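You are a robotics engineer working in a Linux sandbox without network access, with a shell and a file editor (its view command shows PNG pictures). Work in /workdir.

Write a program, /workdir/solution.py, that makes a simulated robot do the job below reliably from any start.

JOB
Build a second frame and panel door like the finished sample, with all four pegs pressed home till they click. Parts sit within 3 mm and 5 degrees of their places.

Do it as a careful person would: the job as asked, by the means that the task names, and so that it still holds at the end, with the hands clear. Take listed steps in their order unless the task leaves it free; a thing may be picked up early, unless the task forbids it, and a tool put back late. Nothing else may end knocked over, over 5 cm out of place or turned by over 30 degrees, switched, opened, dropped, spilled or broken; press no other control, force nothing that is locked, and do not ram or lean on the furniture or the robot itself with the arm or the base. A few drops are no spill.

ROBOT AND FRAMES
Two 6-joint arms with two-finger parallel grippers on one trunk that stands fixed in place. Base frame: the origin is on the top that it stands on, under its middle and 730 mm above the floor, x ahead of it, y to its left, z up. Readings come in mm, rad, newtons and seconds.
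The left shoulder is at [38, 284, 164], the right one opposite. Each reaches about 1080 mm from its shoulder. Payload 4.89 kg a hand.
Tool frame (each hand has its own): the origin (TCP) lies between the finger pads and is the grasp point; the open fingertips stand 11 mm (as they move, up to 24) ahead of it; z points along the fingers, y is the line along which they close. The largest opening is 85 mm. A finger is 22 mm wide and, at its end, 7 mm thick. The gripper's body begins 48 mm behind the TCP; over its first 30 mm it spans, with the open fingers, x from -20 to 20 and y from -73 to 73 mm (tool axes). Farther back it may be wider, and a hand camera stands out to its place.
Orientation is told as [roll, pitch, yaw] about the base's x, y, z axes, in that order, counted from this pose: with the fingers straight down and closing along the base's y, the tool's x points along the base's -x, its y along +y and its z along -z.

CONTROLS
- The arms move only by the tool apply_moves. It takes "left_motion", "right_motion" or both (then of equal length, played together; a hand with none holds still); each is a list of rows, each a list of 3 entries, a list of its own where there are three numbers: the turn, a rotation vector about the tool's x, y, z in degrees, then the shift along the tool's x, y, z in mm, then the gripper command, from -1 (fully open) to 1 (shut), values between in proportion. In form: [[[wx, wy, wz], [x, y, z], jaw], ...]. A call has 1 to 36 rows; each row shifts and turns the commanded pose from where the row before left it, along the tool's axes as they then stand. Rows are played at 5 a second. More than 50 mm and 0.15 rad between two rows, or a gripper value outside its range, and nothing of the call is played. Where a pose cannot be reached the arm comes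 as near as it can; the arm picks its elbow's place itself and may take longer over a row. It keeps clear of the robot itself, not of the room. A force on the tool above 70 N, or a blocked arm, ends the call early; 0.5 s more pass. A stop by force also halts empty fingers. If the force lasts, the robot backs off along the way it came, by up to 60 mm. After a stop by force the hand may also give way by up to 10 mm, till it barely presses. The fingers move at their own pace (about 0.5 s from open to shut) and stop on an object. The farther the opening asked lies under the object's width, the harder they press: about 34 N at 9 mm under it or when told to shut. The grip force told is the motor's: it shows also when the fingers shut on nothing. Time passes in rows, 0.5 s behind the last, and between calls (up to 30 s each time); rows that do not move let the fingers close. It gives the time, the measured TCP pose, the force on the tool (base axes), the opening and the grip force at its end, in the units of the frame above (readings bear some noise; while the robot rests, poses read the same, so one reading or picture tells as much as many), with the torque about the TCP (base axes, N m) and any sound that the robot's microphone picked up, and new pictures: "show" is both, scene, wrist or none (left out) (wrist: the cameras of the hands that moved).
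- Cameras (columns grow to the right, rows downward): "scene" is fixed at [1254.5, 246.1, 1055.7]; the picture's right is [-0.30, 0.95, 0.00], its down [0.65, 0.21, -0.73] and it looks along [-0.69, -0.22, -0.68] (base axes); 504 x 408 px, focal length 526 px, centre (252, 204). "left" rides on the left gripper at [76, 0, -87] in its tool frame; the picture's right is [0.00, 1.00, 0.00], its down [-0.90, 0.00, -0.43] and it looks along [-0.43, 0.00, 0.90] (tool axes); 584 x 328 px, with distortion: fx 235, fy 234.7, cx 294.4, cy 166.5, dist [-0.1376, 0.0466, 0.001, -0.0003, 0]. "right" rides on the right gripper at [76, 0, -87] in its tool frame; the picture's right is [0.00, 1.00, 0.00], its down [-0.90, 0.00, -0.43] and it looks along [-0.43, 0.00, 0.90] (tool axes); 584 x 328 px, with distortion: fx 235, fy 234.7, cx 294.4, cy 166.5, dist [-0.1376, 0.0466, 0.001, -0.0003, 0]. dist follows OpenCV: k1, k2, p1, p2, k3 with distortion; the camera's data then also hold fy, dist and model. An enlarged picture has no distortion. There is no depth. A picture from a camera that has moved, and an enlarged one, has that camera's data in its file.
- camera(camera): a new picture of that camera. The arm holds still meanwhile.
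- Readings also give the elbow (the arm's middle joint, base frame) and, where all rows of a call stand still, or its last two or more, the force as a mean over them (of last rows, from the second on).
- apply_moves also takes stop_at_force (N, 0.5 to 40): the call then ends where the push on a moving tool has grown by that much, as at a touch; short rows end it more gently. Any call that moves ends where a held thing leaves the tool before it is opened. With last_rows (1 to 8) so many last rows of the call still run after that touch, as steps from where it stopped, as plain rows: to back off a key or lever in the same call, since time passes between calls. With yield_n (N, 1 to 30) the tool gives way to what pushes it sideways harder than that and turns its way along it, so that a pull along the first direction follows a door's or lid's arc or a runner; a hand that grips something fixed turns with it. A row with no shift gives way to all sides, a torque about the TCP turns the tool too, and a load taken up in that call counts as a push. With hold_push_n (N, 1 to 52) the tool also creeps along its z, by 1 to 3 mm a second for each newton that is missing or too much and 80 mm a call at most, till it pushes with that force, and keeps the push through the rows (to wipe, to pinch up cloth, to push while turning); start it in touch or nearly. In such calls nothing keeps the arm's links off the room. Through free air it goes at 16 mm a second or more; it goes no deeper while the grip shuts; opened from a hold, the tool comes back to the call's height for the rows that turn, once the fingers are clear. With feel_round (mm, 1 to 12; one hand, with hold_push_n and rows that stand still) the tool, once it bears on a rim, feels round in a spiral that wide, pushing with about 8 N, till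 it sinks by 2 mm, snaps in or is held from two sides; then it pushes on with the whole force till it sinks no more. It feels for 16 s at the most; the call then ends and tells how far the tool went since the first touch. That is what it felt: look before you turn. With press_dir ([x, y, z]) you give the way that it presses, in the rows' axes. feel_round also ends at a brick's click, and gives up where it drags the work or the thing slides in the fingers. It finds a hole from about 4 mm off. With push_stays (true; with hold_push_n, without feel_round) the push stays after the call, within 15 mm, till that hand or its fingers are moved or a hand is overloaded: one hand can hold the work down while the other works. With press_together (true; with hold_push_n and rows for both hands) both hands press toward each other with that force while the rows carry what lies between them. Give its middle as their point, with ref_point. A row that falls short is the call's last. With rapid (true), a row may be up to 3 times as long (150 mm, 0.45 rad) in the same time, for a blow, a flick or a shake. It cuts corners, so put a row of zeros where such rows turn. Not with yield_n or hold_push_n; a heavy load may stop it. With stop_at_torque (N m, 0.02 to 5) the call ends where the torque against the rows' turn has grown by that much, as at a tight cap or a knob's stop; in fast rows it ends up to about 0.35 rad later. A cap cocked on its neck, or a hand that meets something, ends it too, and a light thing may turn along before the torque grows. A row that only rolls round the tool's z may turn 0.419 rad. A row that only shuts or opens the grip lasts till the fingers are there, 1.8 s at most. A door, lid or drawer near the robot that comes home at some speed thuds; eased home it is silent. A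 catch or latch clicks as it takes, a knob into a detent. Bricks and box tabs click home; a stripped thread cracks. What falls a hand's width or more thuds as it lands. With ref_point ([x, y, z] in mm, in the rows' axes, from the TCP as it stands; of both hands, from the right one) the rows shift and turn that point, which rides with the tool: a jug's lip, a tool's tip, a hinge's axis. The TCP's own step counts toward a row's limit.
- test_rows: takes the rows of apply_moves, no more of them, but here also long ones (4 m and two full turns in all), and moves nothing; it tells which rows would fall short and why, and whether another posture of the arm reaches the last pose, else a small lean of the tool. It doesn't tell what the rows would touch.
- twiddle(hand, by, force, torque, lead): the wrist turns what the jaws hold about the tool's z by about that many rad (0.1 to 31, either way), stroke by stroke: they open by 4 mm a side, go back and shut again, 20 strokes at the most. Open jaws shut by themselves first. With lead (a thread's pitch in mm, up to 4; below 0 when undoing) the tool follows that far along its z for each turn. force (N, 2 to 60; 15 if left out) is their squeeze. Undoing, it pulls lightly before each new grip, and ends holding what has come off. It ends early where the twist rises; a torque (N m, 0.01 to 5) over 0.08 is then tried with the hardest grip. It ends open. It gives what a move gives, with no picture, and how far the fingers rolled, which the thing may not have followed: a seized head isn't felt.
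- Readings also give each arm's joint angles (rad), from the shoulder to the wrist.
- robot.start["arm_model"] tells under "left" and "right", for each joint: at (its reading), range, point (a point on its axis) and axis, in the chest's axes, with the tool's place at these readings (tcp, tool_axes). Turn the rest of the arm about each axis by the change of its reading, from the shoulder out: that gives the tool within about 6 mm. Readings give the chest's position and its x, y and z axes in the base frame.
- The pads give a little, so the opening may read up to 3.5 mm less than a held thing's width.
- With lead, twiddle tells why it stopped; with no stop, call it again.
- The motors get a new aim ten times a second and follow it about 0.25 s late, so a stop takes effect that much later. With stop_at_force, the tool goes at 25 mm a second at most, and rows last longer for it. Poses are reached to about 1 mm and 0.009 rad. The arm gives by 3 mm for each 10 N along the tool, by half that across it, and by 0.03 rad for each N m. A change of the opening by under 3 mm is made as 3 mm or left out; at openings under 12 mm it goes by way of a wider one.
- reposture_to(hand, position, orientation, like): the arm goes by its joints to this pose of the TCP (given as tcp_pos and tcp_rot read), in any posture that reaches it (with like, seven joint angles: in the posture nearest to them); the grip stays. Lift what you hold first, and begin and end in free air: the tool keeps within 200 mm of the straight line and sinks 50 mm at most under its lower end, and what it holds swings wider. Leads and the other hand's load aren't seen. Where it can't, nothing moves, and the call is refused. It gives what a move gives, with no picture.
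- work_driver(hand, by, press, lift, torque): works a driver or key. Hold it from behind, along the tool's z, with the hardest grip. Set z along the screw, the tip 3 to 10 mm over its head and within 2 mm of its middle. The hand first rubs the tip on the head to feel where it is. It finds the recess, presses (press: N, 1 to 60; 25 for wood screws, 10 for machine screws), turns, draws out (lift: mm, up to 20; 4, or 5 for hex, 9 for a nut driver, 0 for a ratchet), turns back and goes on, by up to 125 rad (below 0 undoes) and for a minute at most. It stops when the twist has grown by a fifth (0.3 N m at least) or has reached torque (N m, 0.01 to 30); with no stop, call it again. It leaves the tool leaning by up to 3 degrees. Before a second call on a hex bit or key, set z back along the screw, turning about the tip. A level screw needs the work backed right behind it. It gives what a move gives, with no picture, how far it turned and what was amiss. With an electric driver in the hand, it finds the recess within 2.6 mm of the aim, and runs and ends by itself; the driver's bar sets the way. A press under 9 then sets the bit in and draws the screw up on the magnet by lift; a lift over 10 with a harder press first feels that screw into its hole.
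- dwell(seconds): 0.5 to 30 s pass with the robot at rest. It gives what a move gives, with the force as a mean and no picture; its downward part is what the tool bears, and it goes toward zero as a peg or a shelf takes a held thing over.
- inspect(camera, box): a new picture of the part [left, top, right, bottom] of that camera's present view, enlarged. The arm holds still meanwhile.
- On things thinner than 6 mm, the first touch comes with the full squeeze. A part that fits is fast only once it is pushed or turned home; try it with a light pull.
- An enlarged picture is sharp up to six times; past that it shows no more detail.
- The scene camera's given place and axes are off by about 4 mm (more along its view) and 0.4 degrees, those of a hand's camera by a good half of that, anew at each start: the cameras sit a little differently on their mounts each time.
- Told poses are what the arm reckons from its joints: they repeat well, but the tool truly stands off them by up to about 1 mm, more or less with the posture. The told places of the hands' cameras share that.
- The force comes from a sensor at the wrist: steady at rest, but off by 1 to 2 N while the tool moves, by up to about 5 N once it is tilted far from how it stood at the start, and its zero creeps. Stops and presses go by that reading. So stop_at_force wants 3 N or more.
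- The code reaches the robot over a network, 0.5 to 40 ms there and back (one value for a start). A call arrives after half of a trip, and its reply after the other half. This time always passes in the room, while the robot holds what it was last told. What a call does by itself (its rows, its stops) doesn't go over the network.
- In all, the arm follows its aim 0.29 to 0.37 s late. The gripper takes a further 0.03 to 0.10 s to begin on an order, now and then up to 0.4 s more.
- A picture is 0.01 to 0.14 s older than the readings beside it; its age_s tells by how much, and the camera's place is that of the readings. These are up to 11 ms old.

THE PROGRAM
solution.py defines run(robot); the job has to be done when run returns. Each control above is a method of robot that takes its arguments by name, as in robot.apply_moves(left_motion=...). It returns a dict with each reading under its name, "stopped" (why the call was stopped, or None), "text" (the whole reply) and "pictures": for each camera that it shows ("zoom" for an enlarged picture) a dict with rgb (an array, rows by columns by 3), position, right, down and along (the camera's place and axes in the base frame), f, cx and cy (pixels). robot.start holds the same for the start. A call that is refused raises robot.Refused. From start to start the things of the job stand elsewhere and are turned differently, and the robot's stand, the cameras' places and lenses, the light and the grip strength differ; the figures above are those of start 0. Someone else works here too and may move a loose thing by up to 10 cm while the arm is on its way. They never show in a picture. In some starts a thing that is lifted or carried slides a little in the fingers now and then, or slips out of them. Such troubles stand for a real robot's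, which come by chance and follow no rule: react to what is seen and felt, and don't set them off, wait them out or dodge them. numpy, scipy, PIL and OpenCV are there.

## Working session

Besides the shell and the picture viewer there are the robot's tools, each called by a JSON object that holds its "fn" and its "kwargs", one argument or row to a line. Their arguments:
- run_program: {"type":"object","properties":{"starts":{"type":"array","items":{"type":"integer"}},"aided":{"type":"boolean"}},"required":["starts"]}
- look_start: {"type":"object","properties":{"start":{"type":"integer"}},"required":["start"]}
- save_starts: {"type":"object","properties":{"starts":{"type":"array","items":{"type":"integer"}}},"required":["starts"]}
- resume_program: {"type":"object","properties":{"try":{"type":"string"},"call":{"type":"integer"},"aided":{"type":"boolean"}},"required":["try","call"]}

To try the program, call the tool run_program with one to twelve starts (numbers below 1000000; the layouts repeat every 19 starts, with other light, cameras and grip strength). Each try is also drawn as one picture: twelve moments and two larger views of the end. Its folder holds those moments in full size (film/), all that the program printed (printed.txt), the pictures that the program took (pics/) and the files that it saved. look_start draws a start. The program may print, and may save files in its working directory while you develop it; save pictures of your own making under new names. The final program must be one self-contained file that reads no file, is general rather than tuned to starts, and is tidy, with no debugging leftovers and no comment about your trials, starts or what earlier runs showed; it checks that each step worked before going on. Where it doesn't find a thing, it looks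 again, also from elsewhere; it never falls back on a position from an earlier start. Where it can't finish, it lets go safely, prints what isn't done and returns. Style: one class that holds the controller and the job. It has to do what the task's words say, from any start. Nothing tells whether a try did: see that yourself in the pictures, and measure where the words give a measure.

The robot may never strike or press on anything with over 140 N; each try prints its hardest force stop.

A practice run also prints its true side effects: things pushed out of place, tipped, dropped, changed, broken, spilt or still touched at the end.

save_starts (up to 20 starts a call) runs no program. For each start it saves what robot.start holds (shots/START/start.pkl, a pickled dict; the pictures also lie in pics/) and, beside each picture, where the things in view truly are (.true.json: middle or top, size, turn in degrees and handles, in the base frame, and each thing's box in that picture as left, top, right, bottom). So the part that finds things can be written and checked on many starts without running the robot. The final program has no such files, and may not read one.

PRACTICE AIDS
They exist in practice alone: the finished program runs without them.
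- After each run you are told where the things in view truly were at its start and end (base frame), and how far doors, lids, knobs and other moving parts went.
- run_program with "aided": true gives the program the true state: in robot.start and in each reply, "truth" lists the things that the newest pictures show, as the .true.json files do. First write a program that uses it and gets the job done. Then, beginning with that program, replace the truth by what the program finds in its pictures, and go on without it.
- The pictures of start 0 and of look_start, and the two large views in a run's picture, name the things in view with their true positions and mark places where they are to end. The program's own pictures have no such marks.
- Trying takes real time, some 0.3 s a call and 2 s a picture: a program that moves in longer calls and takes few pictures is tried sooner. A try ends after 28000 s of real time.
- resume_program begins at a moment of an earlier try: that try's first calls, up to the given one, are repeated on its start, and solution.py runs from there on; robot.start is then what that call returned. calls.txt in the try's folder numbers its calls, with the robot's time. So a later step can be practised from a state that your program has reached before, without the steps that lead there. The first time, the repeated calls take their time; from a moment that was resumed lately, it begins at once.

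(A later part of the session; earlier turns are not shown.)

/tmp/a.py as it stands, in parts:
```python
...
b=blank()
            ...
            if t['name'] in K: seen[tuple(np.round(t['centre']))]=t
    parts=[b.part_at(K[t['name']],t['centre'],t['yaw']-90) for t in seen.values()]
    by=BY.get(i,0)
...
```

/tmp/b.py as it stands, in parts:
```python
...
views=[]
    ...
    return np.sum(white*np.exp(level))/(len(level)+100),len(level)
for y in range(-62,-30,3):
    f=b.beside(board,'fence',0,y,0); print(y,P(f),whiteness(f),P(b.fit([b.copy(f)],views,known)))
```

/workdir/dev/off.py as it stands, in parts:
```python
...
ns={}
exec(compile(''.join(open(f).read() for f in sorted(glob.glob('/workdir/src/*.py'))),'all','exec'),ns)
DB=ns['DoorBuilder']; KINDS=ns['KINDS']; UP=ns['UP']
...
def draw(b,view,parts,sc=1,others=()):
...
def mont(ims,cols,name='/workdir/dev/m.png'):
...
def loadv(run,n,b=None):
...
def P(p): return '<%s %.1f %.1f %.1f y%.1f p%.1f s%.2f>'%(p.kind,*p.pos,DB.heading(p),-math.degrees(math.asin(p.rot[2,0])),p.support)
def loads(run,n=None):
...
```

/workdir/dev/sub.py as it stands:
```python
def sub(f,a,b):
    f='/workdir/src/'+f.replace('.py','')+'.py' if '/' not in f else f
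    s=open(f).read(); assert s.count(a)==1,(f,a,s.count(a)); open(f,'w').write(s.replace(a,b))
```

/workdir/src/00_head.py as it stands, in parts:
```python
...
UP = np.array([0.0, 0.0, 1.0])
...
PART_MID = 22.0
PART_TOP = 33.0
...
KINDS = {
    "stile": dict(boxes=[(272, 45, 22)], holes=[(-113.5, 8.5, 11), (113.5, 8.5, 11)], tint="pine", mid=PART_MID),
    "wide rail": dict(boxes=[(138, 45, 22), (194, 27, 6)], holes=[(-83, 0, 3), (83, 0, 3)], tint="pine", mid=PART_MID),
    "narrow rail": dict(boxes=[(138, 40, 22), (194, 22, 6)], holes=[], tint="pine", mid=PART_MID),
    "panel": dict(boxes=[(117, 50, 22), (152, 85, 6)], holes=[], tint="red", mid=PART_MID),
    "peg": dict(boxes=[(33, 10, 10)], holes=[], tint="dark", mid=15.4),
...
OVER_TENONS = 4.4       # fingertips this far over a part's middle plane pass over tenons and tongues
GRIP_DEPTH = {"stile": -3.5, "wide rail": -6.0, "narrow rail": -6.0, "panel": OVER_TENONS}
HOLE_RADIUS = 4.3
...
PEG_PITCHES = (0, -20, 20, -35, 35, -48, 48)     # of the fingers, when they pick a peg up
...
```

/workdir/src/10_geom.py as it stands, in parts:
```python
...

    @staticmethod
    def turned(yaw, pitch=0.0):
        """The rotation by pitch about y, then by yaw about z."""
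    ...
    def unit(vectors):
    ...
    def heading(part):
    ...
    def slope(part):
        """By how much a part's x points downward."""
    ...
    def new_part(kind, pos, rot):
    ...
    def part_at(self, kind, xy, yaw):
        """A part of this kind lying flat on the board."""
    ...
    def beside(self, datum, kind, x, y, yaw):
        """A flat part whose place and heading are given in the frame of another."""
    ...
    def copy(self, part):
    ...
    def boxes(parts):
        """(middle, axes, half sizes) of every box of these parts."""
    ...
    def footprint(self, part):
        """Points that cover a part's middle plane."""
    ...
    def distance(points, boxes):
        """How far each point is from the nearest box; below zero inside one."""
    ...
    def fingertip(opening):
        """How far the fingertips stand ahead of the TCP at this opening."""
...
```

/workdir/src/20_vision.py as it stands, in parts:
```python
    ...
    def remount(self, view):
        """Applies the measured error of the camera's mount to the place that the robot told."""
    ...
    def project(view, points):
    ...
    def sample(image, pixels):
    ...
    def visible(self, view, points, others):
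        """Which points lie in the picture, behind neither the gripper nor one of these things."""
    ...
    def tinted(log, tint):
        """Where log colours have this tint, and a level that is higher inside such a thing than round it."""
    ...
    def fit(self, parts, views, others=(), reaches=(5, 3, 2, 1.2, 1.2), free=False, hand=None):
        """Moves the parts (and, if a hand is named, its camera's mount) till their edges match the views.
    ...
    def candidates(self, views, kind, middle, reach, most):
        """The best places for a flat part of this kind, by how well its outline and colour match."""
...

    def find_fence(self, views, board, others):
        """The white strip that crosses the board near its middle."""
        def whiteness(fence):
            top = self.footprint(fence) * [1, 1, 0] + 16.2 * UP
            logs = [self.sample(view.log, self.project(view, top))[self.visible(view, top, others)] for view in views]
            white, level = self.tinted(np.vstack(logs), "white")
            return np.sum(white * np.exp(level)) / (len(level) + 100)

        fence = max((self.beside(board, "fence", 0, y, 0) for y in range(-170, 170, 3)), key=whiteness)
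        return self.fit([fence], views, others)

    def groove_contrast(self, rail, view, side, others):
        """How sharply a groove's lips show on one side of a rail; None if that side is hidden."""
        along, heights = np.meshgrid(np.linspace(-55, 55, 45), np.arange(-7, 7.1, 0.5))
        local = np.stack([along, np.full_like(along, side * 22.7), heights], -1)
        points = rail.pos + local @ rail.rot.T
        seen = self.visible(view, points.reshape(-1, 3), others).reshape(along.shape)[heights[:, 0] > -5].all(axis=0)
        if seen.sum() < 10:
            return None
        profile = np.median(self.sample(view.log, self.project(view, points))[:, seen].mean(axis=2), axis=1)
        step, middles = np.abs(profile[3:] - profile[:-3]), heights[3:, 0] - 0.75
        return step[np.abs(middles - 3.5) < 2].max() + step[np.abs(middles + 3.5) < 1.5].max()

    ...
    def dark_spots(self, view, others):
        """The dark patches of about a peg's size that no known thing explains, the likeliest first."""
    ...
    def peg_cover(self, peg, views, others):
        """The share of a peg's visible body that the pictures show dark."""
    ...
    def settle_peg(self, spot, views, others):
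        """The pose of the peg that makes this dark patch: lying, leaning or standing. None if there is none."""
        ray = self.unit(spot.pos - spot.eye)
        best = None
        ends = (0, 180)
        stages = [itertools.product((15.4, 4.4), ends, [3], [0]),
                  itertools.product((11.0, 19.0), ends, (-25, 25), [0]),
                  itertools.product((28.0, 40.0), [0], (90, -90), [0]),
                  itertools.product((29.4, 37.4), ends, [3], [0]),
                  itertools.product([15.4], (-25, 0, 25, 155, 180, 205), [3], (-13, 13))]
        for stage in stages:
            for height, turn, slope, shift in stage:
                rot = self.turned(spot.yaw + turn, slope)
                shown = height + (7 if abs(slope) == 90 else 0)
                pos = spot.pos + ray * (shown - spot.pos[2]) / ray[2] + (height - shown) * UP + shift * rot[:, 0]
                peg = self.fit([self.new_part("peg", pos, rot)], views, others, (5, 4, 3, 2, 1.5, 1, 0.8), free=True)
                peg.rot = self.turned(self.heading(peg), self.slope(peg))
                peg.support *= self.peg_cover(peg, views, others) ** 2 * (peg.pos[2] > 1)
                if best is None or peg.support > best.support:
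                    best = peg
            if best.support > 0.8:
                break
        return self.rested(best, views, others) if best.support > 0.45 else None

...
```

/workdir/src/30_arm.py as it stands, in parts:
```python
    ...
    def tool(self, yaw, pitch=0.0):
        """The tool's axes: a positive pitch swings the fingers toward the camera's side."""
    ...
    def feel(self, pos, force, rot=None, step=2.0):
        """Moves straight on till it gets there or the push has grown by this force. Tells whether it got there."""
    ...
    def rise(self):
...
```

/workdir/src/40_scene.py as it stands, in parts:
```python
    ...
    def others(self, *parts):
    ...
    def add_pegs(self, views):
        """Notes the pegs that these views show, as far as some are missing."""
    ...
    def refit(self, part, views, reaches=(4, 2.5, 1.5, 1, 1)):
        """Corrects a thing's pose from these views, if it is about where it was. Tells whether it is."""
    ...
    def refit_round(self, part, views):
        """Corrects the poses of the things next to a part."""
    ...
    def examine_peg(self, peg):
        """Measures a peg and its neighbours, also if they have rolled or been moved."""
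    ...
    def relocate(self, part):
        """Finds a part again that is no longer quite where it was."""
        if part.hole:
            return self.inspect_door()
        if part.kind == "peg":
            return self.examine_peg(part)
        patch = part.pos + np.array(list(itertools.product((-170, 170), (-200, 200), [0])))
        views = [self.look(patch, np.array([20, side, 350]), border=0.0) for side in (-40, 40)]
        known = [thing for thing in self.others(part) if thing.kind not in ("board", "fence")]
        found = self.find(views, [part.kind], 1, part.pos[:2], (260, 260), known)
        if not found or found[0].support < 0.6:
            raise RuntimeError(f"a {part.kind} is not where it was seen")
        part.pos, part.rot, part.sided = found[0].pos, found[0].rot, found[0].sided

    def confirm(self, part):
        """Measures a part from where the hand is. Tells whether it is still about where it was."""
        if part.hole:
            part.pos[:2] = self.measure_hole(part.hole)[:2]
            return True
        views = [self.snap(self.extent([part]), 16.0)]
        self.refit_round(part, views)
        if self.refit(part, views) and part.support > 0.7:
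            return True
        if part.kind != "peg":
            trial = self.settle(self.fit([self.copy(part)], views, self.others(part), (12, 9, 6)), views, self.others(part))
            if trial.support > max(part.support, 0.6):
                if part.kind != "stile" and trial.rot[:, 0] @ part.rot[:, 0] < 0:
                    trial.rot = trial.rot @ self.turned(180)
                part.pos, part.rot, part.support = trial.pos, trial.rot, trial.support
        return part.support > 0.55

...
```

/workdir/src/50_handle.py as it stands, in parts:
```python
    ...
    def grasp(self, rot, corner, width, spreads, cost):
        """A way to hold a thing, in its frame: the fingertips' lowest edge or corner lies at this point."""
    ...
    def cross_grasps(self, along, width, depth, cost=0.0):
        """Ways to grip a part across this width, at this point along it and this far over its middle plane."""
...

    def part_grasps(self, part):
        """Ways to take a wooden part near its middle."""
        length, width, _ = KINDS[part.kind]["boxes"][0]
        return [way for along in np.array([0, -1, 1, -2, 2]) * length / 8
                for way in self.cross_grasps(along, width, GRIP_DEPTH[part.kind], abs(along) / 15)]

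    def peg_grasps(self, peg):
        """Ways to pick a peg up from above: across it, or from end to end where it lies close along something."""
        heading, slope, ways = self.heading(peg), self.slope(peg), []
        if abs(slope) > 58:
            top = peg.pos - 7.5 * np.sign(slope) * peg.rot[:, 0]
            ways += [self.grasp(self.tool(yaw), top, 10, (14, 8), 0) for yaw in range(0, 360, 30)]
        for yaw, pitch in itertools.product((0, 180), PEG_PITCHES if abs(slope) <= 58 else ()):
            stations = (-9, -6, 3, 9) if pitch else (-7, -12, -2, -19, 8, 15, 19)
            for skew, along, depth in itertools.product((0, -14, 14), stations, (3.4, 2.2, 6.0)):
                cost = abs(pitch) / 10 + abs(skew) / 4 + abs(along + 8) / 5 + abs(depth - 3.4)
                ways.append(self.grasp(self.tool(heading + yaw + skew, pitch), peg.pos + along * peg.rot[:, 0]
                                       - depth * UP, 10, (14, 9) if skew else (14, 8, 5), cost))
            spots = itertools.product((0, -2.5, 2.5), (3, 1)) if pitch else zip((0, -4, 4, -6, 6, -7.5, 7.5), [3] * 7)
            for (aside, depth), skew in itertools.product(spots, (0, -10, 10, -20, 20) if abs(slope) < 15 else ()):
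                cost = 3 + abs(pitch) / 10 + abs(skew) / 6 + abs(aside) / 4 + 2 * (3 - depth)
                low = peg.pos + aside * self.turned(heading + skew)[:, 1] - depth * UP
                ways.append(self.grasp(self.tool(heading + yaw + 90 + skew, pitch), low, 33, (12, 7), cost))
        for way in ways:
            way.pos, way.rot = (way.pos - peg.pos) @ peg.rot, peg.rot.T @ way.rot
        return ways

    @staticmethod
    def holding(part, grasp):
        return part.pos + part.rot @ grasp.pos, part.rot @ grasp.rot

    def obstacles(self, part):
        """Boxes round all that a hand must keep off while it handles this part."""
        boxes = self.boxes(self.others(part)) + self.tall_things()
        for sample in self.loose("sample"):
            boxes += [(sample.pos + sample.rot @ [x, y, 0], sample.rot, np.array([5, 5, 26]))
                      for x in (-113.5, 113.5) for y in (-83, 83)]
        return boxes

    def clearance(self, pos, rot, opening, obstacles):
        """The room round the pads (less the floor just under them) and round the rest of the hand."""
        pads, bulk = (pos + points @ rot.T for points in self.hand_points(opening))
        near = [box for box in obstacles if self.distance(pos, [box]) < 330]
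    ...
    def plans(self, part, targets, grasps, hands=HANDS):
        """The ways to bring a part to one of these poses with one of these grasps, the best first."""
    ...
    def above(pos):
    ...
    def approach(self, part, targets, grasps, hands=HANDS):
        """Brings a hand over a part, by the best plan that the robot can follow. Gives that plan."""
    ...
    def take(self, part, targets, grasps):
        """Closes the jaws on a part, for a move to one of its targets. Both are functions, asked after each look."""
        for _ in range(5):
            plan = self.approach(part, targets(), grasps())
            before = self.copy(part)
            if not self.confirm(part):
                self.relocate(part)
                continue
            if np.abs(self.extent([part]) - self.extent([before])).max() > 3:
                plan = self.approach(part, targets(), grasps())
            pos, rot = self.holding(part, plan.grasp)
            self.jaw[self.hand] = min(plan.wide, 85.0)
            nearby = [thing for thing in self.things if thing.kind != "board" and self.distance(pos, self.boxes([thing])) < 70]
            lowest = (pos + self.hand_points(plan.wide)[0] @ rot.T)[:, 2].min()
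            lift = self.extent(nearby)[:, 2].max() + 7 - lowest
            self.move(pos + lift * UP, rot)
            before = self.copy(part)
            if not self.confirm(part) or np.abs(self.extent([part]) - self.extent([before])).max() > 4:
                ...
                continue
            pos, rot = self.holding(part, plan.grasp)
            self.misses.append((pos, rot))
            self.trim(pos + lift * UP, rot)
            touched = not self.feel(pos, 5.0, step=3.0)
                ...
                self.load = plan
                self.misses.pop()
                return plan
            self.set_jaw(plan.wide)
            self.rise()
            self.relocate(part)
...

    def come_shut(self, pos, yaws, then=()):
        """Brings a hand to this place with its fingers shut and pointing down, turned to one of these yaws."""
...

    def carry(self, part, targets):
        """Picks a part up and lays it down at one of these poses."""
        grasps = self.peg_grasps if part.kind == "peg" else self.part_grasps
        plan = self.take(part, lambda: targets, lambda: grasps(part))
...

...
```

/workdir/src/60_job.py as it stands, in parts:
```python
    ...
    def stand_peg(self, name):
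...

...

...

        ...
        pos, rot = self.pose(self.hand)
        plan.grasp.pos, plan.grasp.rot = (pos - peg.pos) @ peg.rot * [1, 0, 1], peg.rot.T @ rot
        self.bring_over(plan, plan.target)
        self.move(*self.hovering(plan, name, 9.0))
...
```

```bash
cd /workdir && sed -i "s/t\['yaw'\]-90)/t['yaw']-90*(K[t['name']] in ('stile','sample')))/" /tmp/a.py && python3 /tmp/a.py; sed -i 's/range(-62,-30,3)/range(-11,14,3)/' /tmp/b.py; cat >> /tmp/b.py <<'E'
ims=[draw(b,v,[b.part_at('fence',[360,-48],0)],2,known)[:,450:900] for v in (views[0],views[3])]
mont(ims,2)
E
python3 /tmp/b.py
```

```text
0 10 ['fence/narro 20', 'fence/wide  20', 'fence/wide  20'] []
1 10 ['fence/narro 20', 'fence/wide  20', 'fence/wide  20'] []
2 10 ['fence/narro 20', 'fence/wide  20', 'fence/wide  20', 'fence/stile 0'] []
3 10 ['wide /narro 19', 'fence/narro -3', 'fence/wide  -3', 'fence/wide  20'] []
4 10 ['fence/wide  20', 'fence/stile 0'] [('door sti', 9), ('raised p', 7)]
5 10 ['fence/narro 20', 'fence/wide  20', 'fence/stile 0'] []
6 10 ['stile/wide  15', 'fence/narro 20', 'fence/wide  20', 'fence/stile 0'] []
7 10 ['fence/narro 20', 'fence/wide  20', 'fence/stile 0'] []
8 10 ['wide /narro 19', 'fence/narro 20', 'fence/wide  19', 'fence/wide  20', 'fence/stile 0'] []
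9 10 ['wide /narro 21', 'fence/wide  20', 'fence/wide  20', 'fence/stile 16'] [('narrow d', 25)]
10 10 ['fence/narro 20', 'fence/wide  20', 'fence/wide  20', 'fence/stile 15'] []
11 10 ['fence/narro 20', 'fence/wide  20', 'fence/wide  20'] []
12 10 ['stile/wide  17', 'fence/wide  2', 'fence/wide  20', 'fence/stile 0'] []
13 10 ['fence/narro 20', 'fence/wide  20', 'fence/wide  20', 'fence/stile 0'] []
14 10 ['wide /narro 17', 'fence/wide  20', 'fence/stile 0'] []
15 10 ['fence/narro 20', 'fence/wide  20', 'fence/wide  20'] []
16 10 ['stile/narro 17', 'fence/narro 2', 'fence/wide  20', 'fence/stile 0'] []
17 10 ['fence/narro 20', 'fence/wide  20'] []
18 10 ['panel/stile 23', 'fence/narro 20', 'fence/wide  20', 'fence/stile 6'] []
<board 359.4 -48.9 5.5 y-0.2 p0.0 s0.66>
-11 <fence 359.3 -59.9 13.5 y-0.2 p0.0 s0.00> (np.float32(45.506283), 547) <fence 358.9 -62.7 13.5 y-0.1 p0.0 s0.32>
-8 <fence 359.3 -56.9 13.5 y-0.2 p0.0 s0.00> (np.float32(54.161507), 514) <fence 359.1 -55.5 13.5 y-0.4 p-0.0 s0.21>
-5 <fence 359.3 -53.9 13.5 y-0.2 p0.0 s0.00> (np.float32(76.88812), 478) <fence 359.1 -53.4 13.5 y0.2 p-0.0 s0.24>
-2 <fence 359.3 -50.9 13.5 y-0.2 p0.0 s0.00> (np.float32(80.0773), 426) <fence 359.1 -48.4 13.5 y-0.1 p0.0 s0.86>
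1 <fence 359.4 -47.9 13.5 y-0.2 p0.0 s0.00> (np.float32(97.552216), 384) <fence 359.1 -48.4 13.5 y-0.1 p0.0 s0.86>
4 <fence 359.4 -44.9 13.5 y-0.2 p0.0 s0.00> (np.float32(113.76962), 279) <fence 359.1 -43.9 13.5 y-0.3 p-0.0 s0.52>
7 <fence 359.4 -41.9 13.5 y-0.2 p0.0 s0.00> (np.float32(98.38026), 245) <fence 359.1 -43.7 13.5 y-0.3 p0.0 s0.53>
10 <fence 359.4 -38.9 13.5 y-0.2 p0.0 s0.00> (np.float32(68.60786), 117) <fence 359.1 -38.9 13.5 y-0.1 p0.0 s0.62>
13 <fence 359.4 -35.9 13.5 y-0.2 p0.0 s0.00> (np.float32(66.05391), 99) <fence 358.9 -33.2 13.5 y-0.2 p0.0 s0.83>
```

View /workdir/dev/m.png

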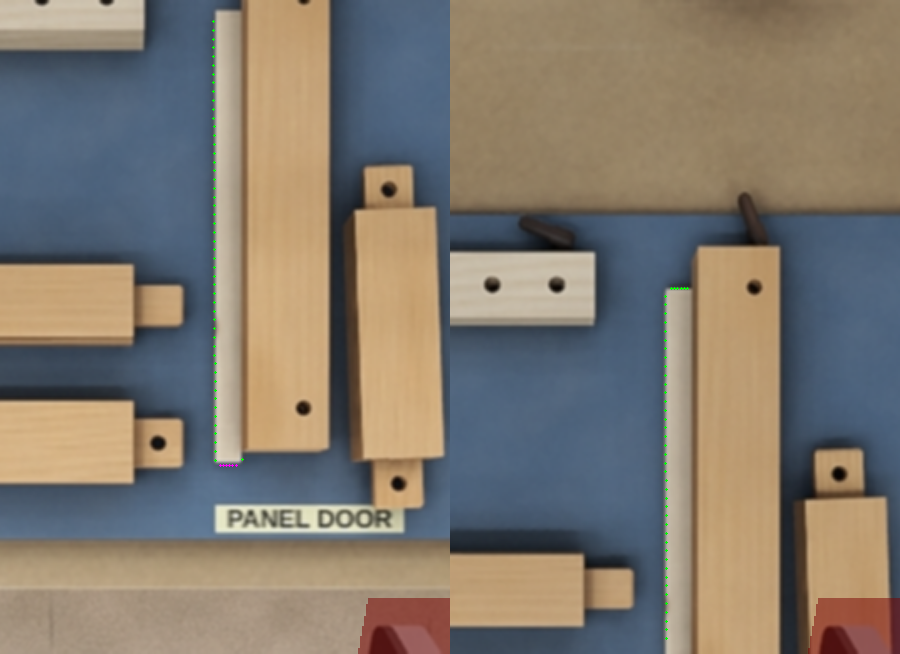

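```bash
cd /workdir && W=260 dev/lg.sh 030_start1 415 500 | uniq | cut -c1-260 | head -90
```

```text
415 feel [361.7 192.7 38.4] 14 STOP [0.5 5.8 -0.4] F [0.1 0.2 -0.1]
417 shove <stile 361.7 165.1 y180.0 s1.00> second stile -90.00 10.00
417 park
422 feel [271.7 203.8 38.4] 5 ok [-0.6 -0.3 -0.0] F [0.2 0.4 0.0]
423 feel [271.7 192.8 38.4] 10 STOP [-0.3 6.0 0.3] F [0.6 2.4 -0.7]
425 shove <stile 361.7 165.1 y180.0 s1.00> second stile 90.00 10.00
429 feel [451.7 203.6 38.4] 5 ok [-0.2 -1.0 -0.5] F [0.0 0.5 -0.3]
430 feel [451.7 192.6 38.4] 10 STOP [-0.5 6.1 -0.8] F [0.4 1.9 0.4]
432 inspect_door
434 snap 107 right eye [359.6 105.0 355.3] f329
434 door first :<stile 361.4 -18.6 y0.1 s0.99>d[0.4 -0.6 0.0] y90 middle:[0.8 0.3] far ra:[0.3 0.5] near r:[0.9 0.2] far pa:[-0.2 0.6] near p:[0.4 0.2]
434 misfit second stile [0.7 0.4]
434 === STEP, state saved
434 inspect_door
436 snap 108 right eye [359.6 105.0 355.2] f329
436 door first :<stile 361.3 -18.7 y0.1 s0.99>d[0.3 -0.7 0.0] y90 middle:[0.9 0.3] far ra:[0.4 0.4] near r:[1.0 0.1] far pa:[-0.2 0.6] near p:[0.5 0.3] second:[0.7 0.3]
436 stand_peg (first stile 0)
436 put_aside <peg 230.3 -123.3 27.8 y108.9 t-85.6 s0.81> (([361.4 66.3 13.5] R(0.1,180.0) [190.0 175.0 60.0])) [391.7 -188.6 13.5]
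438 snap 109 right eye [179.0 -137.4 205.9] f947
440 snap 110 right eye [279.5 -103.4 205.6] f738
440 examined <peg 231.2 -118.6 39.3 y169.5 t-87.1 s0.55> d[-0.8 -0.6 8.3] y-15
440 carry <peg 231.2 -118.6 39.3 y169.5 t-87.1 s0.55> (<peg 394.2 -189.7 26.0 y180.0 t-45.0>)
441 approach <plan right g[31.6 -0.0 1.2] w10 wide24 rel24 c1.4> [230.8 -118.6 116.0] R(30.0,-0.0)
442 snap 111 right eye [161.9 -154.5 206.1] f886
442 confirm False <peg 231.2 -118.6 39.3 y169.5 t-87.1 s0.41> d[-0.8 -0.6 8.3] y-15
445 snap 112 right eye [220.2 -166.8 217.4] f856
447 snap 113 right eye [237.5 -63.4 217.5] f551
447 examined <peg 231.7 -118.2 27.5 y128.7 t89.6 s0.76> d[-0.3 -0.2 -3.5] y-15
447 relocated <peg 231.7 -118.2 27.5 y128.7 t89.6 s0.76> d[-0.3 -0.2 -3.5] y-15
447 !! there is no way to take a peg
447 let_go
447 survey
449 snap 114 right eye [518.0 -107.1 434.3] f363
451 snap 115 right eye [519.5 -387.5 431.7] f360
453 snap 116 right eye [419.5 -376.9 431.0] f360
455 snap 117 right eye [359.9 -107.3 431.5] f360
455 park
458 snap 118 left eye [521.5 112.0 436.6] f362
460 snap 119 left eye [521.0 391.6 437.0] f361
462 snap 120 left eye [421.0 381.9 436.3] f360
464 snap 121 left eye [360.8 111.1 436.8] f362
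464 <sample 348.3 -407.4 y0.1> 
464 <block 232.2 -172.1 20.0 y-89.8 s1.00> 
464 <stile 361.3 -18.7 y0.1 s0.99> d[0.3 -0.7 0.0] y90
464 <stile 361.1 164.9 y-179.9 s1.00> d[0.1 -0.1 0.0] y-90
464 <wide rail 247.6 73.7 y-89.9 s1.00> d[0.6 0.7 -0.0] y-90
464 <wide rail 475.0 73.3 y90.1 s1.00> d[0.0 0.3 -0.0] y90
464 <narrow rail 361.0 73.7 y-89.9 s1.00> d[0.0 0.7 0.0] y90
464 <panel 416.2 72.7 y-90.0 s1.00> d[0.2 -0.3 -0.0] y-90
464 <panel 305.9 73.2 y-89.9 s1.00> d[0.9 -0.8 -0.0] y-90
464 <board 360.6 0.3 5.5 y0.0 s0.70> 
464 <fence 361.6 -48.7 13.5 y0.1 s0.98> 
464 <peg 239.0 -259.0 15.8 y162.4 t3.0 s0.82> d[49.0 39.0 0.8] y171
464 <peg 195.6 -268.3 15.8 y11.3 t3.0 s0.86> d[5.6 29.7 0.8] y171
464 <peg 232.4 -118.9 36.7 y-81.5 t-88.0 s0.56> d[0.4 -0.9 5.7] y-15
464 <peg 190.6 -298.2 15.8 y-107.9 t3.0 s0.82> d[0.6 -0.2 0.8] y171
464 === STEP, state saved
464 inspect_door
466 snap 122 left eye [361.4 103.3 358.6] f328
466 door first :<stile 361.5 -17.8 y-0.1 s0.97>d[0.5 0.2 0.0] y90 middle:[-0.1 0.1] far ra:[-0.3 0.1] near r:[-0.2 0.4] far pa:[-0.8 0.9] near p:[0.2 0.7] second:[0.2 0.4]
466 stand_peg (first stile 0)
466 put_aside <peg 232.4 -118.9 36.7 y-81.5 t-88.0 s0.56> (([361.9 67.1 13.5] R(-0.1,180.0) [190.0 175.0 60.0])) [391.5 -187.9 13.5]
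468 snap 123 left eye [284.6 -109.5 218.2] f855
471 snap 124 left eye [180.9 -124.7 218.5] f1065
471 examined <peg 232.8 -118.0 27.5 y-151.2 t89.1 s0.75> d[0.8 0.0 -3.5] y-15
471 carry <peg 232.8 -118.0 27.5 y-151.2 t89.1 s0.75> (<peg 390.6 -189.7 24.9 y-180.0 t45.0>)
472 approach <plan left g[-31.6 -0.0 0.4] w10 wide24 rel24 c0.6> [232.9 -117.9 104.2] R(-30.0,0.0)
473 snap 125 left eye [167.1 -77.4 198.4] f876
473 confirm True <peg 234.3 -119.0 27.5 y-151.3 t89.1 s1.00> d[2.3 -1.0 -3.5] y-15
475 snap 126 left eye [168.6 -78.7 168.1] f740
475 confirm True <peg 234.9 -119.3 27.5 y-151.3 t89.1 s1.00> d[2.9 -1.3 -3.5] y-15
478 trim err [-0.9 -0.1 -0.4] 0.29
479 feel [235.0 -119.2 59.2] 5 ok [-0.9 -0.1 0.2] F [0.2 -1.0 -0.5]
480 jaw 0.00 10.1 F [0.0, -0.7, -0.6]
482 robot: ['stopped in row 7 (left hand): the held thing left the tool; ']
482 !! a move was stopped: stopped in row 7 (left hand): the held thing left the tool; the commanded pose is now the measured one
482 let_go
482 survey
484 snap 127 left eye [521.4 111.3 436.8] f360
486 snap 128 left eye [521.5 391.5 436.7] f364
488 snap 129 left eye [421.4 381.5 436.5] f362
490 snap 130 left eye [361.3 111.0 436.5] f363
490 park
493 snap 131 right eye [520.5 -107.3 432.5] f362
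495 snap 132 right eye [520.6 -387.5 432.8] f362
497 snap 133 right eye [419.9 -377.3 431.5] f361
499 snap 134 right eye [360.5 -106.7 432.1] f360
499 <sample 348.3 -407.4 y0.1> 
499 <block 232.9 -171.6 20.0 y-90.2 s1.00> 
499 <stile 361.5 -17.8 y-0.1 s0.97> d[0.5 0.2 0.0] y90
```

```bash
cd /workdir && W=170 dev/lg.sh 030_start2 590 720 | grep -v -E 'trim err| snap ' | head -90
```

```text
596 examined <peg 204.5 -224.2 15.8 y55.8 t3.0 s0.81> d[0.5 -0.2 0.8] y134
596 relocated <peg 204.5 -224.2 15.8 y55.8 t3.0 s0.81> d[0.5 -0.2 0.8] y134
598 approach <plan left g[-2.9 4.7 22.3] w33 wide40 rel45 c13.3> [199.7 -223.0 95.0] R(165.8,-20.0)
599 confirm True <peg 203.2 -224.6 15.8 y56.7 t3.0 s0.93> d[-0.8 -0.6 0.8] y134
601 confirm True <peg 202.1 -224.6 15.8 y55.8 t3.0 s0.95> d[-1.9 -0.6 0.8] y134
605 feel [197.3 -223.4 38.2] 5 ok [0.2 0.3 0.2] F [0.4 0.5 1.1]
606 jaw 21.00 21.2 F [0.4, 0.5, 0.8]
607 jaw 40.00 40.3 F [0.5, 0.5, 1.0]
614 examined <peg 204.9 -219.3 15.8 y63.1 t3.0 s0.93> d[-1.1 -0.3 0.8] y140
614 relocated <peg 204.9 -219.3 15.8 y63.1 t3.0 s0.93> d[-1.1 -0.3 0.8] y140
616 approach <plan left g[-2.9 4.7 22.3] w33 wide45 rel45 c10.2> [200.0 -218.7 95.0] R(173.1,-20.0)
617 confirm True <peg 204.4 -219.1 15.8 y62.5 t3.0 s0.90> d[-1.6 -0.1 0.8] y140
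619 confirm True <peg 203.4 -219.5 15.8 y61.0 t3.0 s0.96> d[-2.6 -0.5 0.8] y140
623 feel [198.5 -218.8 38.2] 5 ok [-0.4 -0.3 -0.6] F [0.1 0.5 0.4]
624 jaw 21.00 21.2 F [0.3, 0.5, 0.8]
625 jaw 45.00 45.1 F [0.2, 0.5, 0.4]
632 examined <peg 205.1 -213.8 15.8 y66.0 t3.0 s0.97> d[-0.9 0.2 0.8] y143
632 relocated <peg 205.1 -213.8 15.8 y66.0 t3.0 s0.97> d[-0.9 0.2 0.8] y143
634 approach <plan left g[-2.9 4.7 22.3] w33 wide45 rel45 c9.9> [200.1 -213.4 95.0] R(176.0,-20.0)
635 confirm True <peg 205.1 -214.1 15.8 y65.1 t3.0 s0.84> d[-0.9 -0.1 0.8] y143
637 confirm True <peg 204.2 -214.7 15.8 y63.4 t3.0 s0.94> d[-1.8 -0.7 0.8] y143
641 feel [199.2 -214.1 38.2] 5 ok [-0.8 -0.4 0.4] F [0.4 0.6 0.7]
642 jaw 21.00 21.2 F [0.6, 0.6, 0.4]
643 jaw 45.00 45.1 F [0.6, 0.5, 0.3]
650 examined <peg 205.4 -209.0 15.8 y68.4 t3.0 s0.94> d[-0.6 0.0 0.8] y146
650 relocated <peg 205.4 -209.0 15.8 y68.4 t3.0 s0.94> d[-0.6 0.0 0.8] y146
652 approach <plan left g[-2.9 4.7 22.3] w33 wide45 rel45 c9.9> [200.5 -208.8 95.0] R(178.4,-20.0)
653 confirm True <peg 205.0 -209.6 15.8 y68.3 t3.0 s0.89> d[-1.0 -0.6 0.8] y146
655 confirm True <peg 204.5 -209.8 15.8 y67.5 t3.0 s0.88> d[-1.5 -0.8 0.8] y146
659 feel [199.6 -209.6 38.2] 5 ok [-0.6 0.3 0.0] F [0.3 0.7 0.6]
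660 jaw 21.00 21.2 F [0.4, 0.7, 0.7]
661 jaw 45.00 45.1 F [0.6, 0.4, 0.7]
668 examined <peg 206.0 -203.6 15.8 y72.2 t3.0 s0.91> d[-1.0 0.4 0.8] y150
668 relocated <peg 206.0 -203.6 15.8 y72.2 t3.0 s0.91> d[-1.0 0.4 0.8] y150
668 !! a peg could not be gripped
668 let_go
668 survey
677 park
686 <sample 348.4 -408.8 y0.2> 
686 <block 230.7 -172.3 20.0 y-89.1 s0.49> 
686 <stile 346.3 -17.0 y0.2 s0.97> d[0.3 1.0 0.0] y90
686 <wide rail 459.8 75.4 y90.0 s1.00> d[-0.2 2.4 0.0] y90
686 <narrow rail 346.5 74.4 y-90.0 s1.00> d[-0.5 1.4 0.0] y90
686 <wide rail 233.2 73.8 y-90.1 s1.00> d[0.2 0.8 0.0] y-90
686 <panel 401.9 74.6 y-89.6 s1.00> d[-0.1 0.6 -0.0] y90
686 <board 359.0 -0.5 5.5 y0.1 s0.82> 
686 <fence 361.0 -47.1 13.5 y0.1 s0.98> 
686 <panel 291.1 74.4 y-89.8 s1.00> d[0.1 0.4 -0.0] y-90
686 <stile 346.9 166.4 y180.0 s1.00> d[-0.1 1.4 -0.0] y-90
686 <peg 233.2 -9.4 32.0 y-150.0 t90.0 s1.00> d[0.2 0.6 2.0] y-105
686 <peg 460.4 -9.6 30.7 y-150.0 t90.0 s1.00> d[227.4 0.4 0.7] y-105
686 <peg 206.1 -203.4 18.9 y87.5 t17.8 s0.59> d[-0.9 0.6 3.9] y150
686 === STEP, state saved
686 inspect_door
688 door first :<stile 346.6 -17.0 y0.1 s0.96>d[0.6 1.0 0.0] y90 middle:[-0.2 0.6] near r:[-0.6 1.1] far ra:[0.7 0.4] far pa:[-0.1 0.7] near p:[-0.0 0.7] second:[0.6 1.0]
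688 stand_peg (second stile 0)
688 put_aside <peg 206.1 -203.4 18.9 y87.5 t17.8 s0.59> (([361.4 67.9 13.5] R(0.1,180.0) [190.0 175.0 60.0])) [391.7 -187.1 13.5]
688 park
695 examined <peg 207.2 -203.5 15.8 y74.0 t3.0 s0.98> d[0.2 0.5 0.8] y150
695 carry <peg 207.2 -203.5 15.8 y74.0 t3.0 s0.98> (<peg 389.2 -185.5 16.3 y-179.9 t3.0>)
697 approach <plan left g[-2.9 4.7 22.3] w33 wide45 rel45 c11.7> [202.3 -203.8 95.0] R(-176.0,-20.0)
698 confirm True <peg 206.3 -204.1 15.8 y70.1 t3.0 s0.86> d[-0.7 -0.1 0.8] y150
700 confirm False <peg 206.3 -204.1 15.8 y70.1 t3.0 s0.46> d[-0.7 -0.1 0.8] y150
707 examined <peg 206.1 -203.6 15.8 y72.5 t3.0 s0.95> d[-0.9 0.4 0.8] y150
707 relocated <peg 206.1 -203.6 15.8 y72.5 t3.0 s0.95> d[-0.9 0.4 0.8] y150
709 approach <plan left g[-2.9 4.7 22.3] w33 wide45 rel45 c10.0> [201.1 -203.8 95.0] R(-177.5,-20.0)
710 confirm True <peg 205.7 -204.2 15.8 y71.9 t3.0 s0.89> d[-1.3 -0.2 0.8] y150
712 confirm False <peg 205.7 -204.2 15.8 y71.9 t3.0 s0.50> d[-1.3 -0.2 0.8] y150
719 examined <peg 206.6 -203.7 15.8 y70.4 t3.0 s0.94> d[-0.4 0.3 0.8] y150
719 relocated <peg 206.6 -203.7 15.8 y70.4 t3.0 s0.94> d[-0.4 0.3 0.8] y150
```

```bash
cd /workdir && cat > /tmp/e.py <<'E'
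import sys; sys.path.insert(0,'/workdir/dev')
from sub import sub
def between(f,a,b,new):
    f='/workdir/src/'+f+'.py'; s=open(f).read(); i=s.index(a); j=s.index(b,i); open(f,'w').write(s[:i]+new+s[j:])
between('20_vision','    def find_fence','    def groove_contrast','''    def find_fence(self, views, board, others):
        """The white strip that crosses the board near its middle."""
        def whiteness(fence):
            grid = np.array(list(itertools.product(np.linspace(-128, 128, 20), np.linspace(-6.5, 6.5, 7), [2.7])))
            top, total, count = fence.pos + grid @ fence.rot.T, 0.0, 100
            for view in views:
                white, level = self.tinted(self.sample(view.log, self.project(view, top)), "white")
                total += np.sum(white * np.exp(level) * self.visible(view, top, others))
                count += self.visible(view, top, []).sum()
            return total / count

        guess = max((self.beside(board, "fence", 0, y, 0) for y in range(-170, 170, 3)), key=whiteness)
        fits = [self.fit([self.beside(guess, "fence", 0, y, 0)], views, others) for y in (0, -4, 4)]
        return max(fits, key=lambda fence: fence.support * whiteness(fence))

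''')
between('50_handle','    def part_grasps','    def peg_grasps','''    def part_grasps(self, part):
        """Ways to take a wooden part: best deep and near its middle, else by its top edges or by a tenon."""
        (length, width, _), *tenons = KINDS[part.kind]["boxes"]
        depths = [(GRIP_DEPTH[part.kind], 0)] + [(SHALLOW_GRIP, 4)] * (part.kind != "panel")
        ways = [way for along in np.array([0, -1, 1, -2, 2]) * length / 8 for depth, cost in depths
                for way in self.cross_grasps(along, width, depth, cost + abs(along) / 15)]
        for along in (-86, 86) if "rail" in part.kind else ():
            ways += self.cross_grasps(along, tenons[0][1], -4.0, 11.0)
        return ways

''')
sub('00_head','GRIP_DEPTH =','SHALLOW_GRIP = 5.8      # with the fingertips this far over it, the fingers\' backs pass over other parts\nGRIP_DEPTH =')
between('50_handle','    def peg_grasps','    @staticmethod\n    def holding','''    def peg_grasps(self, peg):
        """Ways to pick a peg up from above."""
        if abs(self.slope(peg)) > 58:
            top = peg.pos - 7.5 * np.sign(self.slope(peg)) * peg.rot[:, 0]
            ways = [self.grasp(self.tool(yaw), top, 10, (14, 8), 0) for yaw in range(0, 360, 30)]
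        else:
            ways = []
            for yaw, pitch in itertools.product(self.heading(peg) + np.array([0, 180]), PEG_PITCHES):
                cost = max(pitch / 10, -pitch / 7)
                ways += [*self.side_grasps(peg, yaw, pitch, cost), *self.end_grasps(peg, yaw + 90, pitch, cost + 3)]
        for way in ways:
            way.pos, way.rot = (way.pos - peg.pos) @ peg.rot, peg.rot.T @ way.rot
        return ways

    def side_grasps(self, peg, yaw, pitch, cost):
        """Ways to grip a lying peg across, in the base frame."""
        stations = (-9, -6, 3, 9) if pitch else (-7, -12, -2, -19, 8, 15, 19)
        for skew, along, depth in itertools.product((0, -14, 14), stations, (3.4, 2.2, 6.0)):
            yield self.grasp(self.tool(yaw + skew, pitch), peg.pos + along * peg.rot[:, 0] - depth * UP, 10,
                             (14, 9) if skew else (14, 8, 5),
                             cost + abs(skew) / 4 + abs(along + 8) / 5 + abs(depth - 3.4))

    def end_grasps(self, peg, yaw, pitch, cost):
        """Ways to grip a peg from end to end, as where it lies close along something, in the base frame."""
        ends = peg.pos + np.outer((-16.5, 16.5), peg.rot[:, 0])
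        asides = (0, -1.5, 1.5, -3, 3) if pitch else (0, -2, 2, -4, 4, -6, 6, -7.5, 7.5)
        for skew, aside, depth in itertools.product((0, -10, 10, -20, 20), asides, (3.4, 1.8)):
            way = self.grasp(self.tool(yaw + skew, pitch), peg.pos + aside * self.turned(yaw + skew)[:, 0] - depth * UP,
                             33, (12, 7), cost + abs(skew) / 6)
            x, _, z = ((ends - way.pos) @ way.rot).T
            overlap = min(11 - np.abs(x).max(), 1.5 * (self.fingertip(33) - z.max()))
            if overlap > 0.8:
                way.cost += 5 / overlap - 1
                yield way

''')
sub('40_scene','''        self.refit_round(part, views)
        if self.refit(part, views) and part.support > 0.7:''','''        self.refit_round(part, views)
        if part.kind == "peg" and self.unit(views[0].eye - part.pos)[2] < 0.78:
            return self.peg_cover(part, views, self.others(part)) > 0.6     # too slanting a view to measure by
        if self.refit(part, views) and part.support > 0.7:''')
sub('50_handle','''            before = self.copy(part)
            if not self.confirm(part):
                self.relocate(part)
                continue
''','''            before = self.copy(part)
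            self.misses.append(self.holding(part, plan.grasp))
            if not self.confirm(part):
                self.relocate(part)
                continue
''')
sub('50_handle','''                plan = self.approach(part, targets(), grasps())
            pos, rot''','''                self.misses.pop()
                plan = self.approach(part, targets(), grasps())
                self.misses.append(self.holding(part, plan.grasp))
            pos, rot''')
sub('50_handle','''            self.misses.append((pos, rot))
''','')
sub('20_vision','''        ray = self.unit(spot.pos - spot.eye)
        best = None
''','''        ray = self.unit(spot.pos - spot.eye)
        for holder in others:
            for hole in KINDS["block"]["holes"] if holder.kind == "block" else ():
                rim = holder.pos + holder.rot @ hole
                if np.linalg.norm(np.cross(rim + 9 * UP - spot.eye, ray)) < 11:
                    peg = self.fit([self.new_part("peg", rim + 2.4 * UP, self.turned(0, 90))], views, others, (2, 1.5, 1))
                    if peg.support * self.peg_cover(peg, views, others) ** 2 > 0.45:
                        return peg
        best = None
''')
sub('60_job','''        plan.grasp.pos, plan.grasp.rot = (pos - peg.pos) @ peg.rot * [1, 0, 1], peg.rot.T @ rot
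''','''        plan.grasp.rot = peg.rot.T @ rot
        plan.grasp.pos = plan.grasp.rot @ ((pos - peg.pos) @ rot * [1, 0, 1])
''')
sub('50_handle','''    def carry(self, part, targets):
        """Picks a part up and lays it down at one of these poses."""
''','''    def loosen(self, part):
        """Draws a part that lies too close to others to be gripped away from them, by the fingertips on its top."""
        for _ in range(3):
            if part.kind == "peg" or next(self.plans(part, [part], self.part_grasps(part)), None):
                return
            points, obstacles = self.footprint(part), self.boxes(self.others(part, self.board, self.fence))
            shift = max((20 * self.turned(yaw)[:, 0] for yaw in range(0, 360, 15)),
                        key=lambda shift: np.minimum(self.distance(points + shift, obstacles), 25).mean())
            top = part.pos + (PART_TOP - PART_MID + self.fingertip(0)) * UP
            self.come_shut(top + 15 * UP, self.heading(part) + np.arange(0, 360, 90), [top, top + shift])
            self.feel(top - 8 * UP, 8.0)
            self.feel(self.aim[self.hand][0] + shift, 15.0)
            self.rise()
            self.relocate(part)

    def carry(self, part, targets):
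        """Picks a part up and lays it down at one of these poses."""
        self.loosen(part)
''')
sub('50_handle','''            self.examine_peg(part)
        for place in''','''            self.examine_peg(part)
        self.loosen(part)
        for place in''')
E
python3 /tmp/e.py && python3 dev/cov.py 2 300 && cat > /tmp/b.py <<'E'
import sys; sys.path.insert(0,'dev')
from off import *
for run in ('030_start6','030_start1','030_start2','030_start4','030_start15','026_start3'):
    b=loads(run,int(sorted(glob.glob(f'runs/{run}/state*'))[0][-8:-4]))
    views=[]
    for n in (1,2,3,4,11,12,13,14):
        bb,v=loadv(run,n); bb.mount=b.mount; bb.remount(v); views.append(v)
    known=[t for t in b.things if t.kind not in('board','fence','peg')]
    board=b.fit(b.candidates(views,'board',ns['TABLE'][0],(330,800),1),views,(),(8,5,3,2))
    t=time.time(); print(run,P(board),P(b.find_fence(views,board,known)),time.time()-t)
    if run=='030_start1':
        b.things=[t for t in b.things if t.kind!='peg']; b.add_pegs(views); print([P(t) for t in b.things if t.kind=='peg'])
        for ns_ in ((109,110),(112,113),(123,124)):
            vs=[loadv(run,n)[1] for n in ns_]; b.things=[t for t in loadv(run,ns_[1])[0].things if t.kind!='peg']; b.add_pegs(vs); print([P(t) for t in b.things if t.kind=='peg'])
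E
python3 /tmp/b.py
```

```text
none by 0 rel -29 5 h -60 z 15.8 gap 0.1 1.9s
1 300 0.2667783824602763 [ 1.19811923  4.20412941  6.66998491  7.84589482 12.89751678]
030_start6 <board 359.4 -48.9 5.5 y-0.2 p0.0 s0.66> <fence 359.1 -48.4 13.5 y-0.1 p0.0 s0.86> 1.1112251281738281
030_start1 <board 360.2 -49.8 5.5 y-0.1 p-0.0 s0.63> <fence 360.9 -48.0 13.5 y0.1 p-0.0 s0.70> 1.0665013790130615
['<peg 238.8 -259.0 15.8 y161.9 p3.0 s0.79>', '<peg 195.2 -268.2 15.8 y10.6 p3.0 s0.85>', '<peg 190.2 -297.9 15.8 y-107.4 p3.0 s0.69>']Traceback (most recent call last):
  File "/tmp/b.py", line 14, in <module>
    vs=[loadv(run,n)[1] for n in ns_]; b.things=[t for t in loadv(run,ns_[1])[0].things if t.kind!='peg']; b.add_pegs(vs); print([P(t) for t in b.things if t.kind=='peg'])
                                                                                                                                  ~^^^
  File "/workdir/dev/off.py", line 34, in P
    def P(p): return '<%s %.1f %.1f %.1f y%.1f p%.1f s%.2f>'%(p.kind,*p.pos,DB.heading(p),-math.degrees(math.asin(p.rot[2,0])),p.support)
                                                                                                        ~~~~~~~~~^^^^^^^^^^^^
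ValueError: math domain error
```

```bash
cd /workdir && sed -i 's/-math.degrees(math.asin(p.rot\[2,0\])),p.support)/DB.slope(p),p.support)/' dev/off.py && cat > /tmp/b.py <<'E'
import sys; sys.path.insert(0,'dev')
from off import *
run='030_start1'; ims=[]
for ns_ in ((1,4,14),(114,117,121),(109,110),(112,113),(123,124)):
    vs=[loadv(run,n)[1] for n in ns_]; b=loadv(run,max(ns_[-1],109))[0]; b.things=[t for t in b.things if t.kind!='peg']; b.board=[t for t in b.things if t.kind=='board'][0]
    if ns_[0]==1:
        b.mount=loadv(run,109)[0].mount
        for v in vs: b.remount(v)
    blk=[t for t in b.things if t.kind=='block'][0]
    rim=min((blk.pos+blk.rot@h for h in KINDS['block']['holes']),key=lambda r:abs(r[1]+118))
    p=b.fit([b.new_part('peg',rim+2.4*UP,b.turned(0,90))],vs,b.things,(2,1.5,1))
    print(ns_,P(p),b.peg_cover(p,vs,b.things),[(np.round(s.pos),round(float(s.merit),2)) for v in vs for s in b.dark_spots(v,b.things) if np.linalg.norm(s.pos-rim)<40])
    b.add_pegs(vs); print([P(t) for t in b.things if t.kind=='peg'])
    for v in vs[:2]:
        im=draw(b,v,[p],1,b.things); c=b.project(v,p.pos).astype(int); r=int(30*v.f/np.linalg.norm(v.eye-p.pos))
        raw=np.clip(v.rgb,0,255).astype(np.uint8); dk=np.repeat(v.dark[...,None]*255,3,2).astype(np.uint8)
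        ims.append(np.hstack([cv2.resize(cv2.getRectSubPix(x,(2*r,2*r),tuple(map(float,c))),(200,200)) for x in (raw,im,dk)]))
mont(ims,2)
E
python3 /tmp/b.py
```

```text
(1, 4, 14) <peg 231.9 -118.4 31.4 y-140.7 p90.0 s1.00> 0.925 []
['<peg 240.8 -261.3 12.9 y-14.0 p-27.2 s0.86>', '<peg 190.4 -297.8 15.8 y-107.2 p3.0 s0.89>', '<peg 192.5 -271.0 8.0 y5.6 p18.6 s0.79>']
(114, 117, 121) <peg 232.0 -118.3 31.4 y-141.5 p90.0 s1.00> 0.95 []
['<peg 246.5 -258.8 22.2 y-13.5 p-26.9 s0.58>', '<peg 204.1 -260.1 36.9 y14.3 p-5.1 s0.83>', '<peg 190.7 -298.1 15.8 y-107.9 p3.0 s0.86>']
(109, 110) <peg 231.9 -118.5 31.4 y-33.8 p90.0 s0.77> 1.0 [(array([ 244., -115.,   15.]), 0.23), (array([ 220., -122.,   15.]), 0.2)]
['<peg 231.9 -118.5 31.4 y-33.8 p90.0 s0.77>', '<peg 230.1 -118.6 39.6 y-34.6 p-86.3 s0.48>']
(112, 113) <peg 231.8 -118.3 31.4 y64.1 p90.0 s0.77> 0.9875 [(array([ 231., -130.,   15.]), 0.2)]
['<peg 231.8 -118.3 31.4 y64.1 p90.0 s0.77>']
(123, 124) <peg 232.7 -118.0 31.4 y-159.9 p90.0 s0.77> 1.0 [(array([ 244., -117.,   15.]), 0.24)]
['<peg 232.7 -118.0 31.4 y-159.9 p90.0 s0.77>']
```

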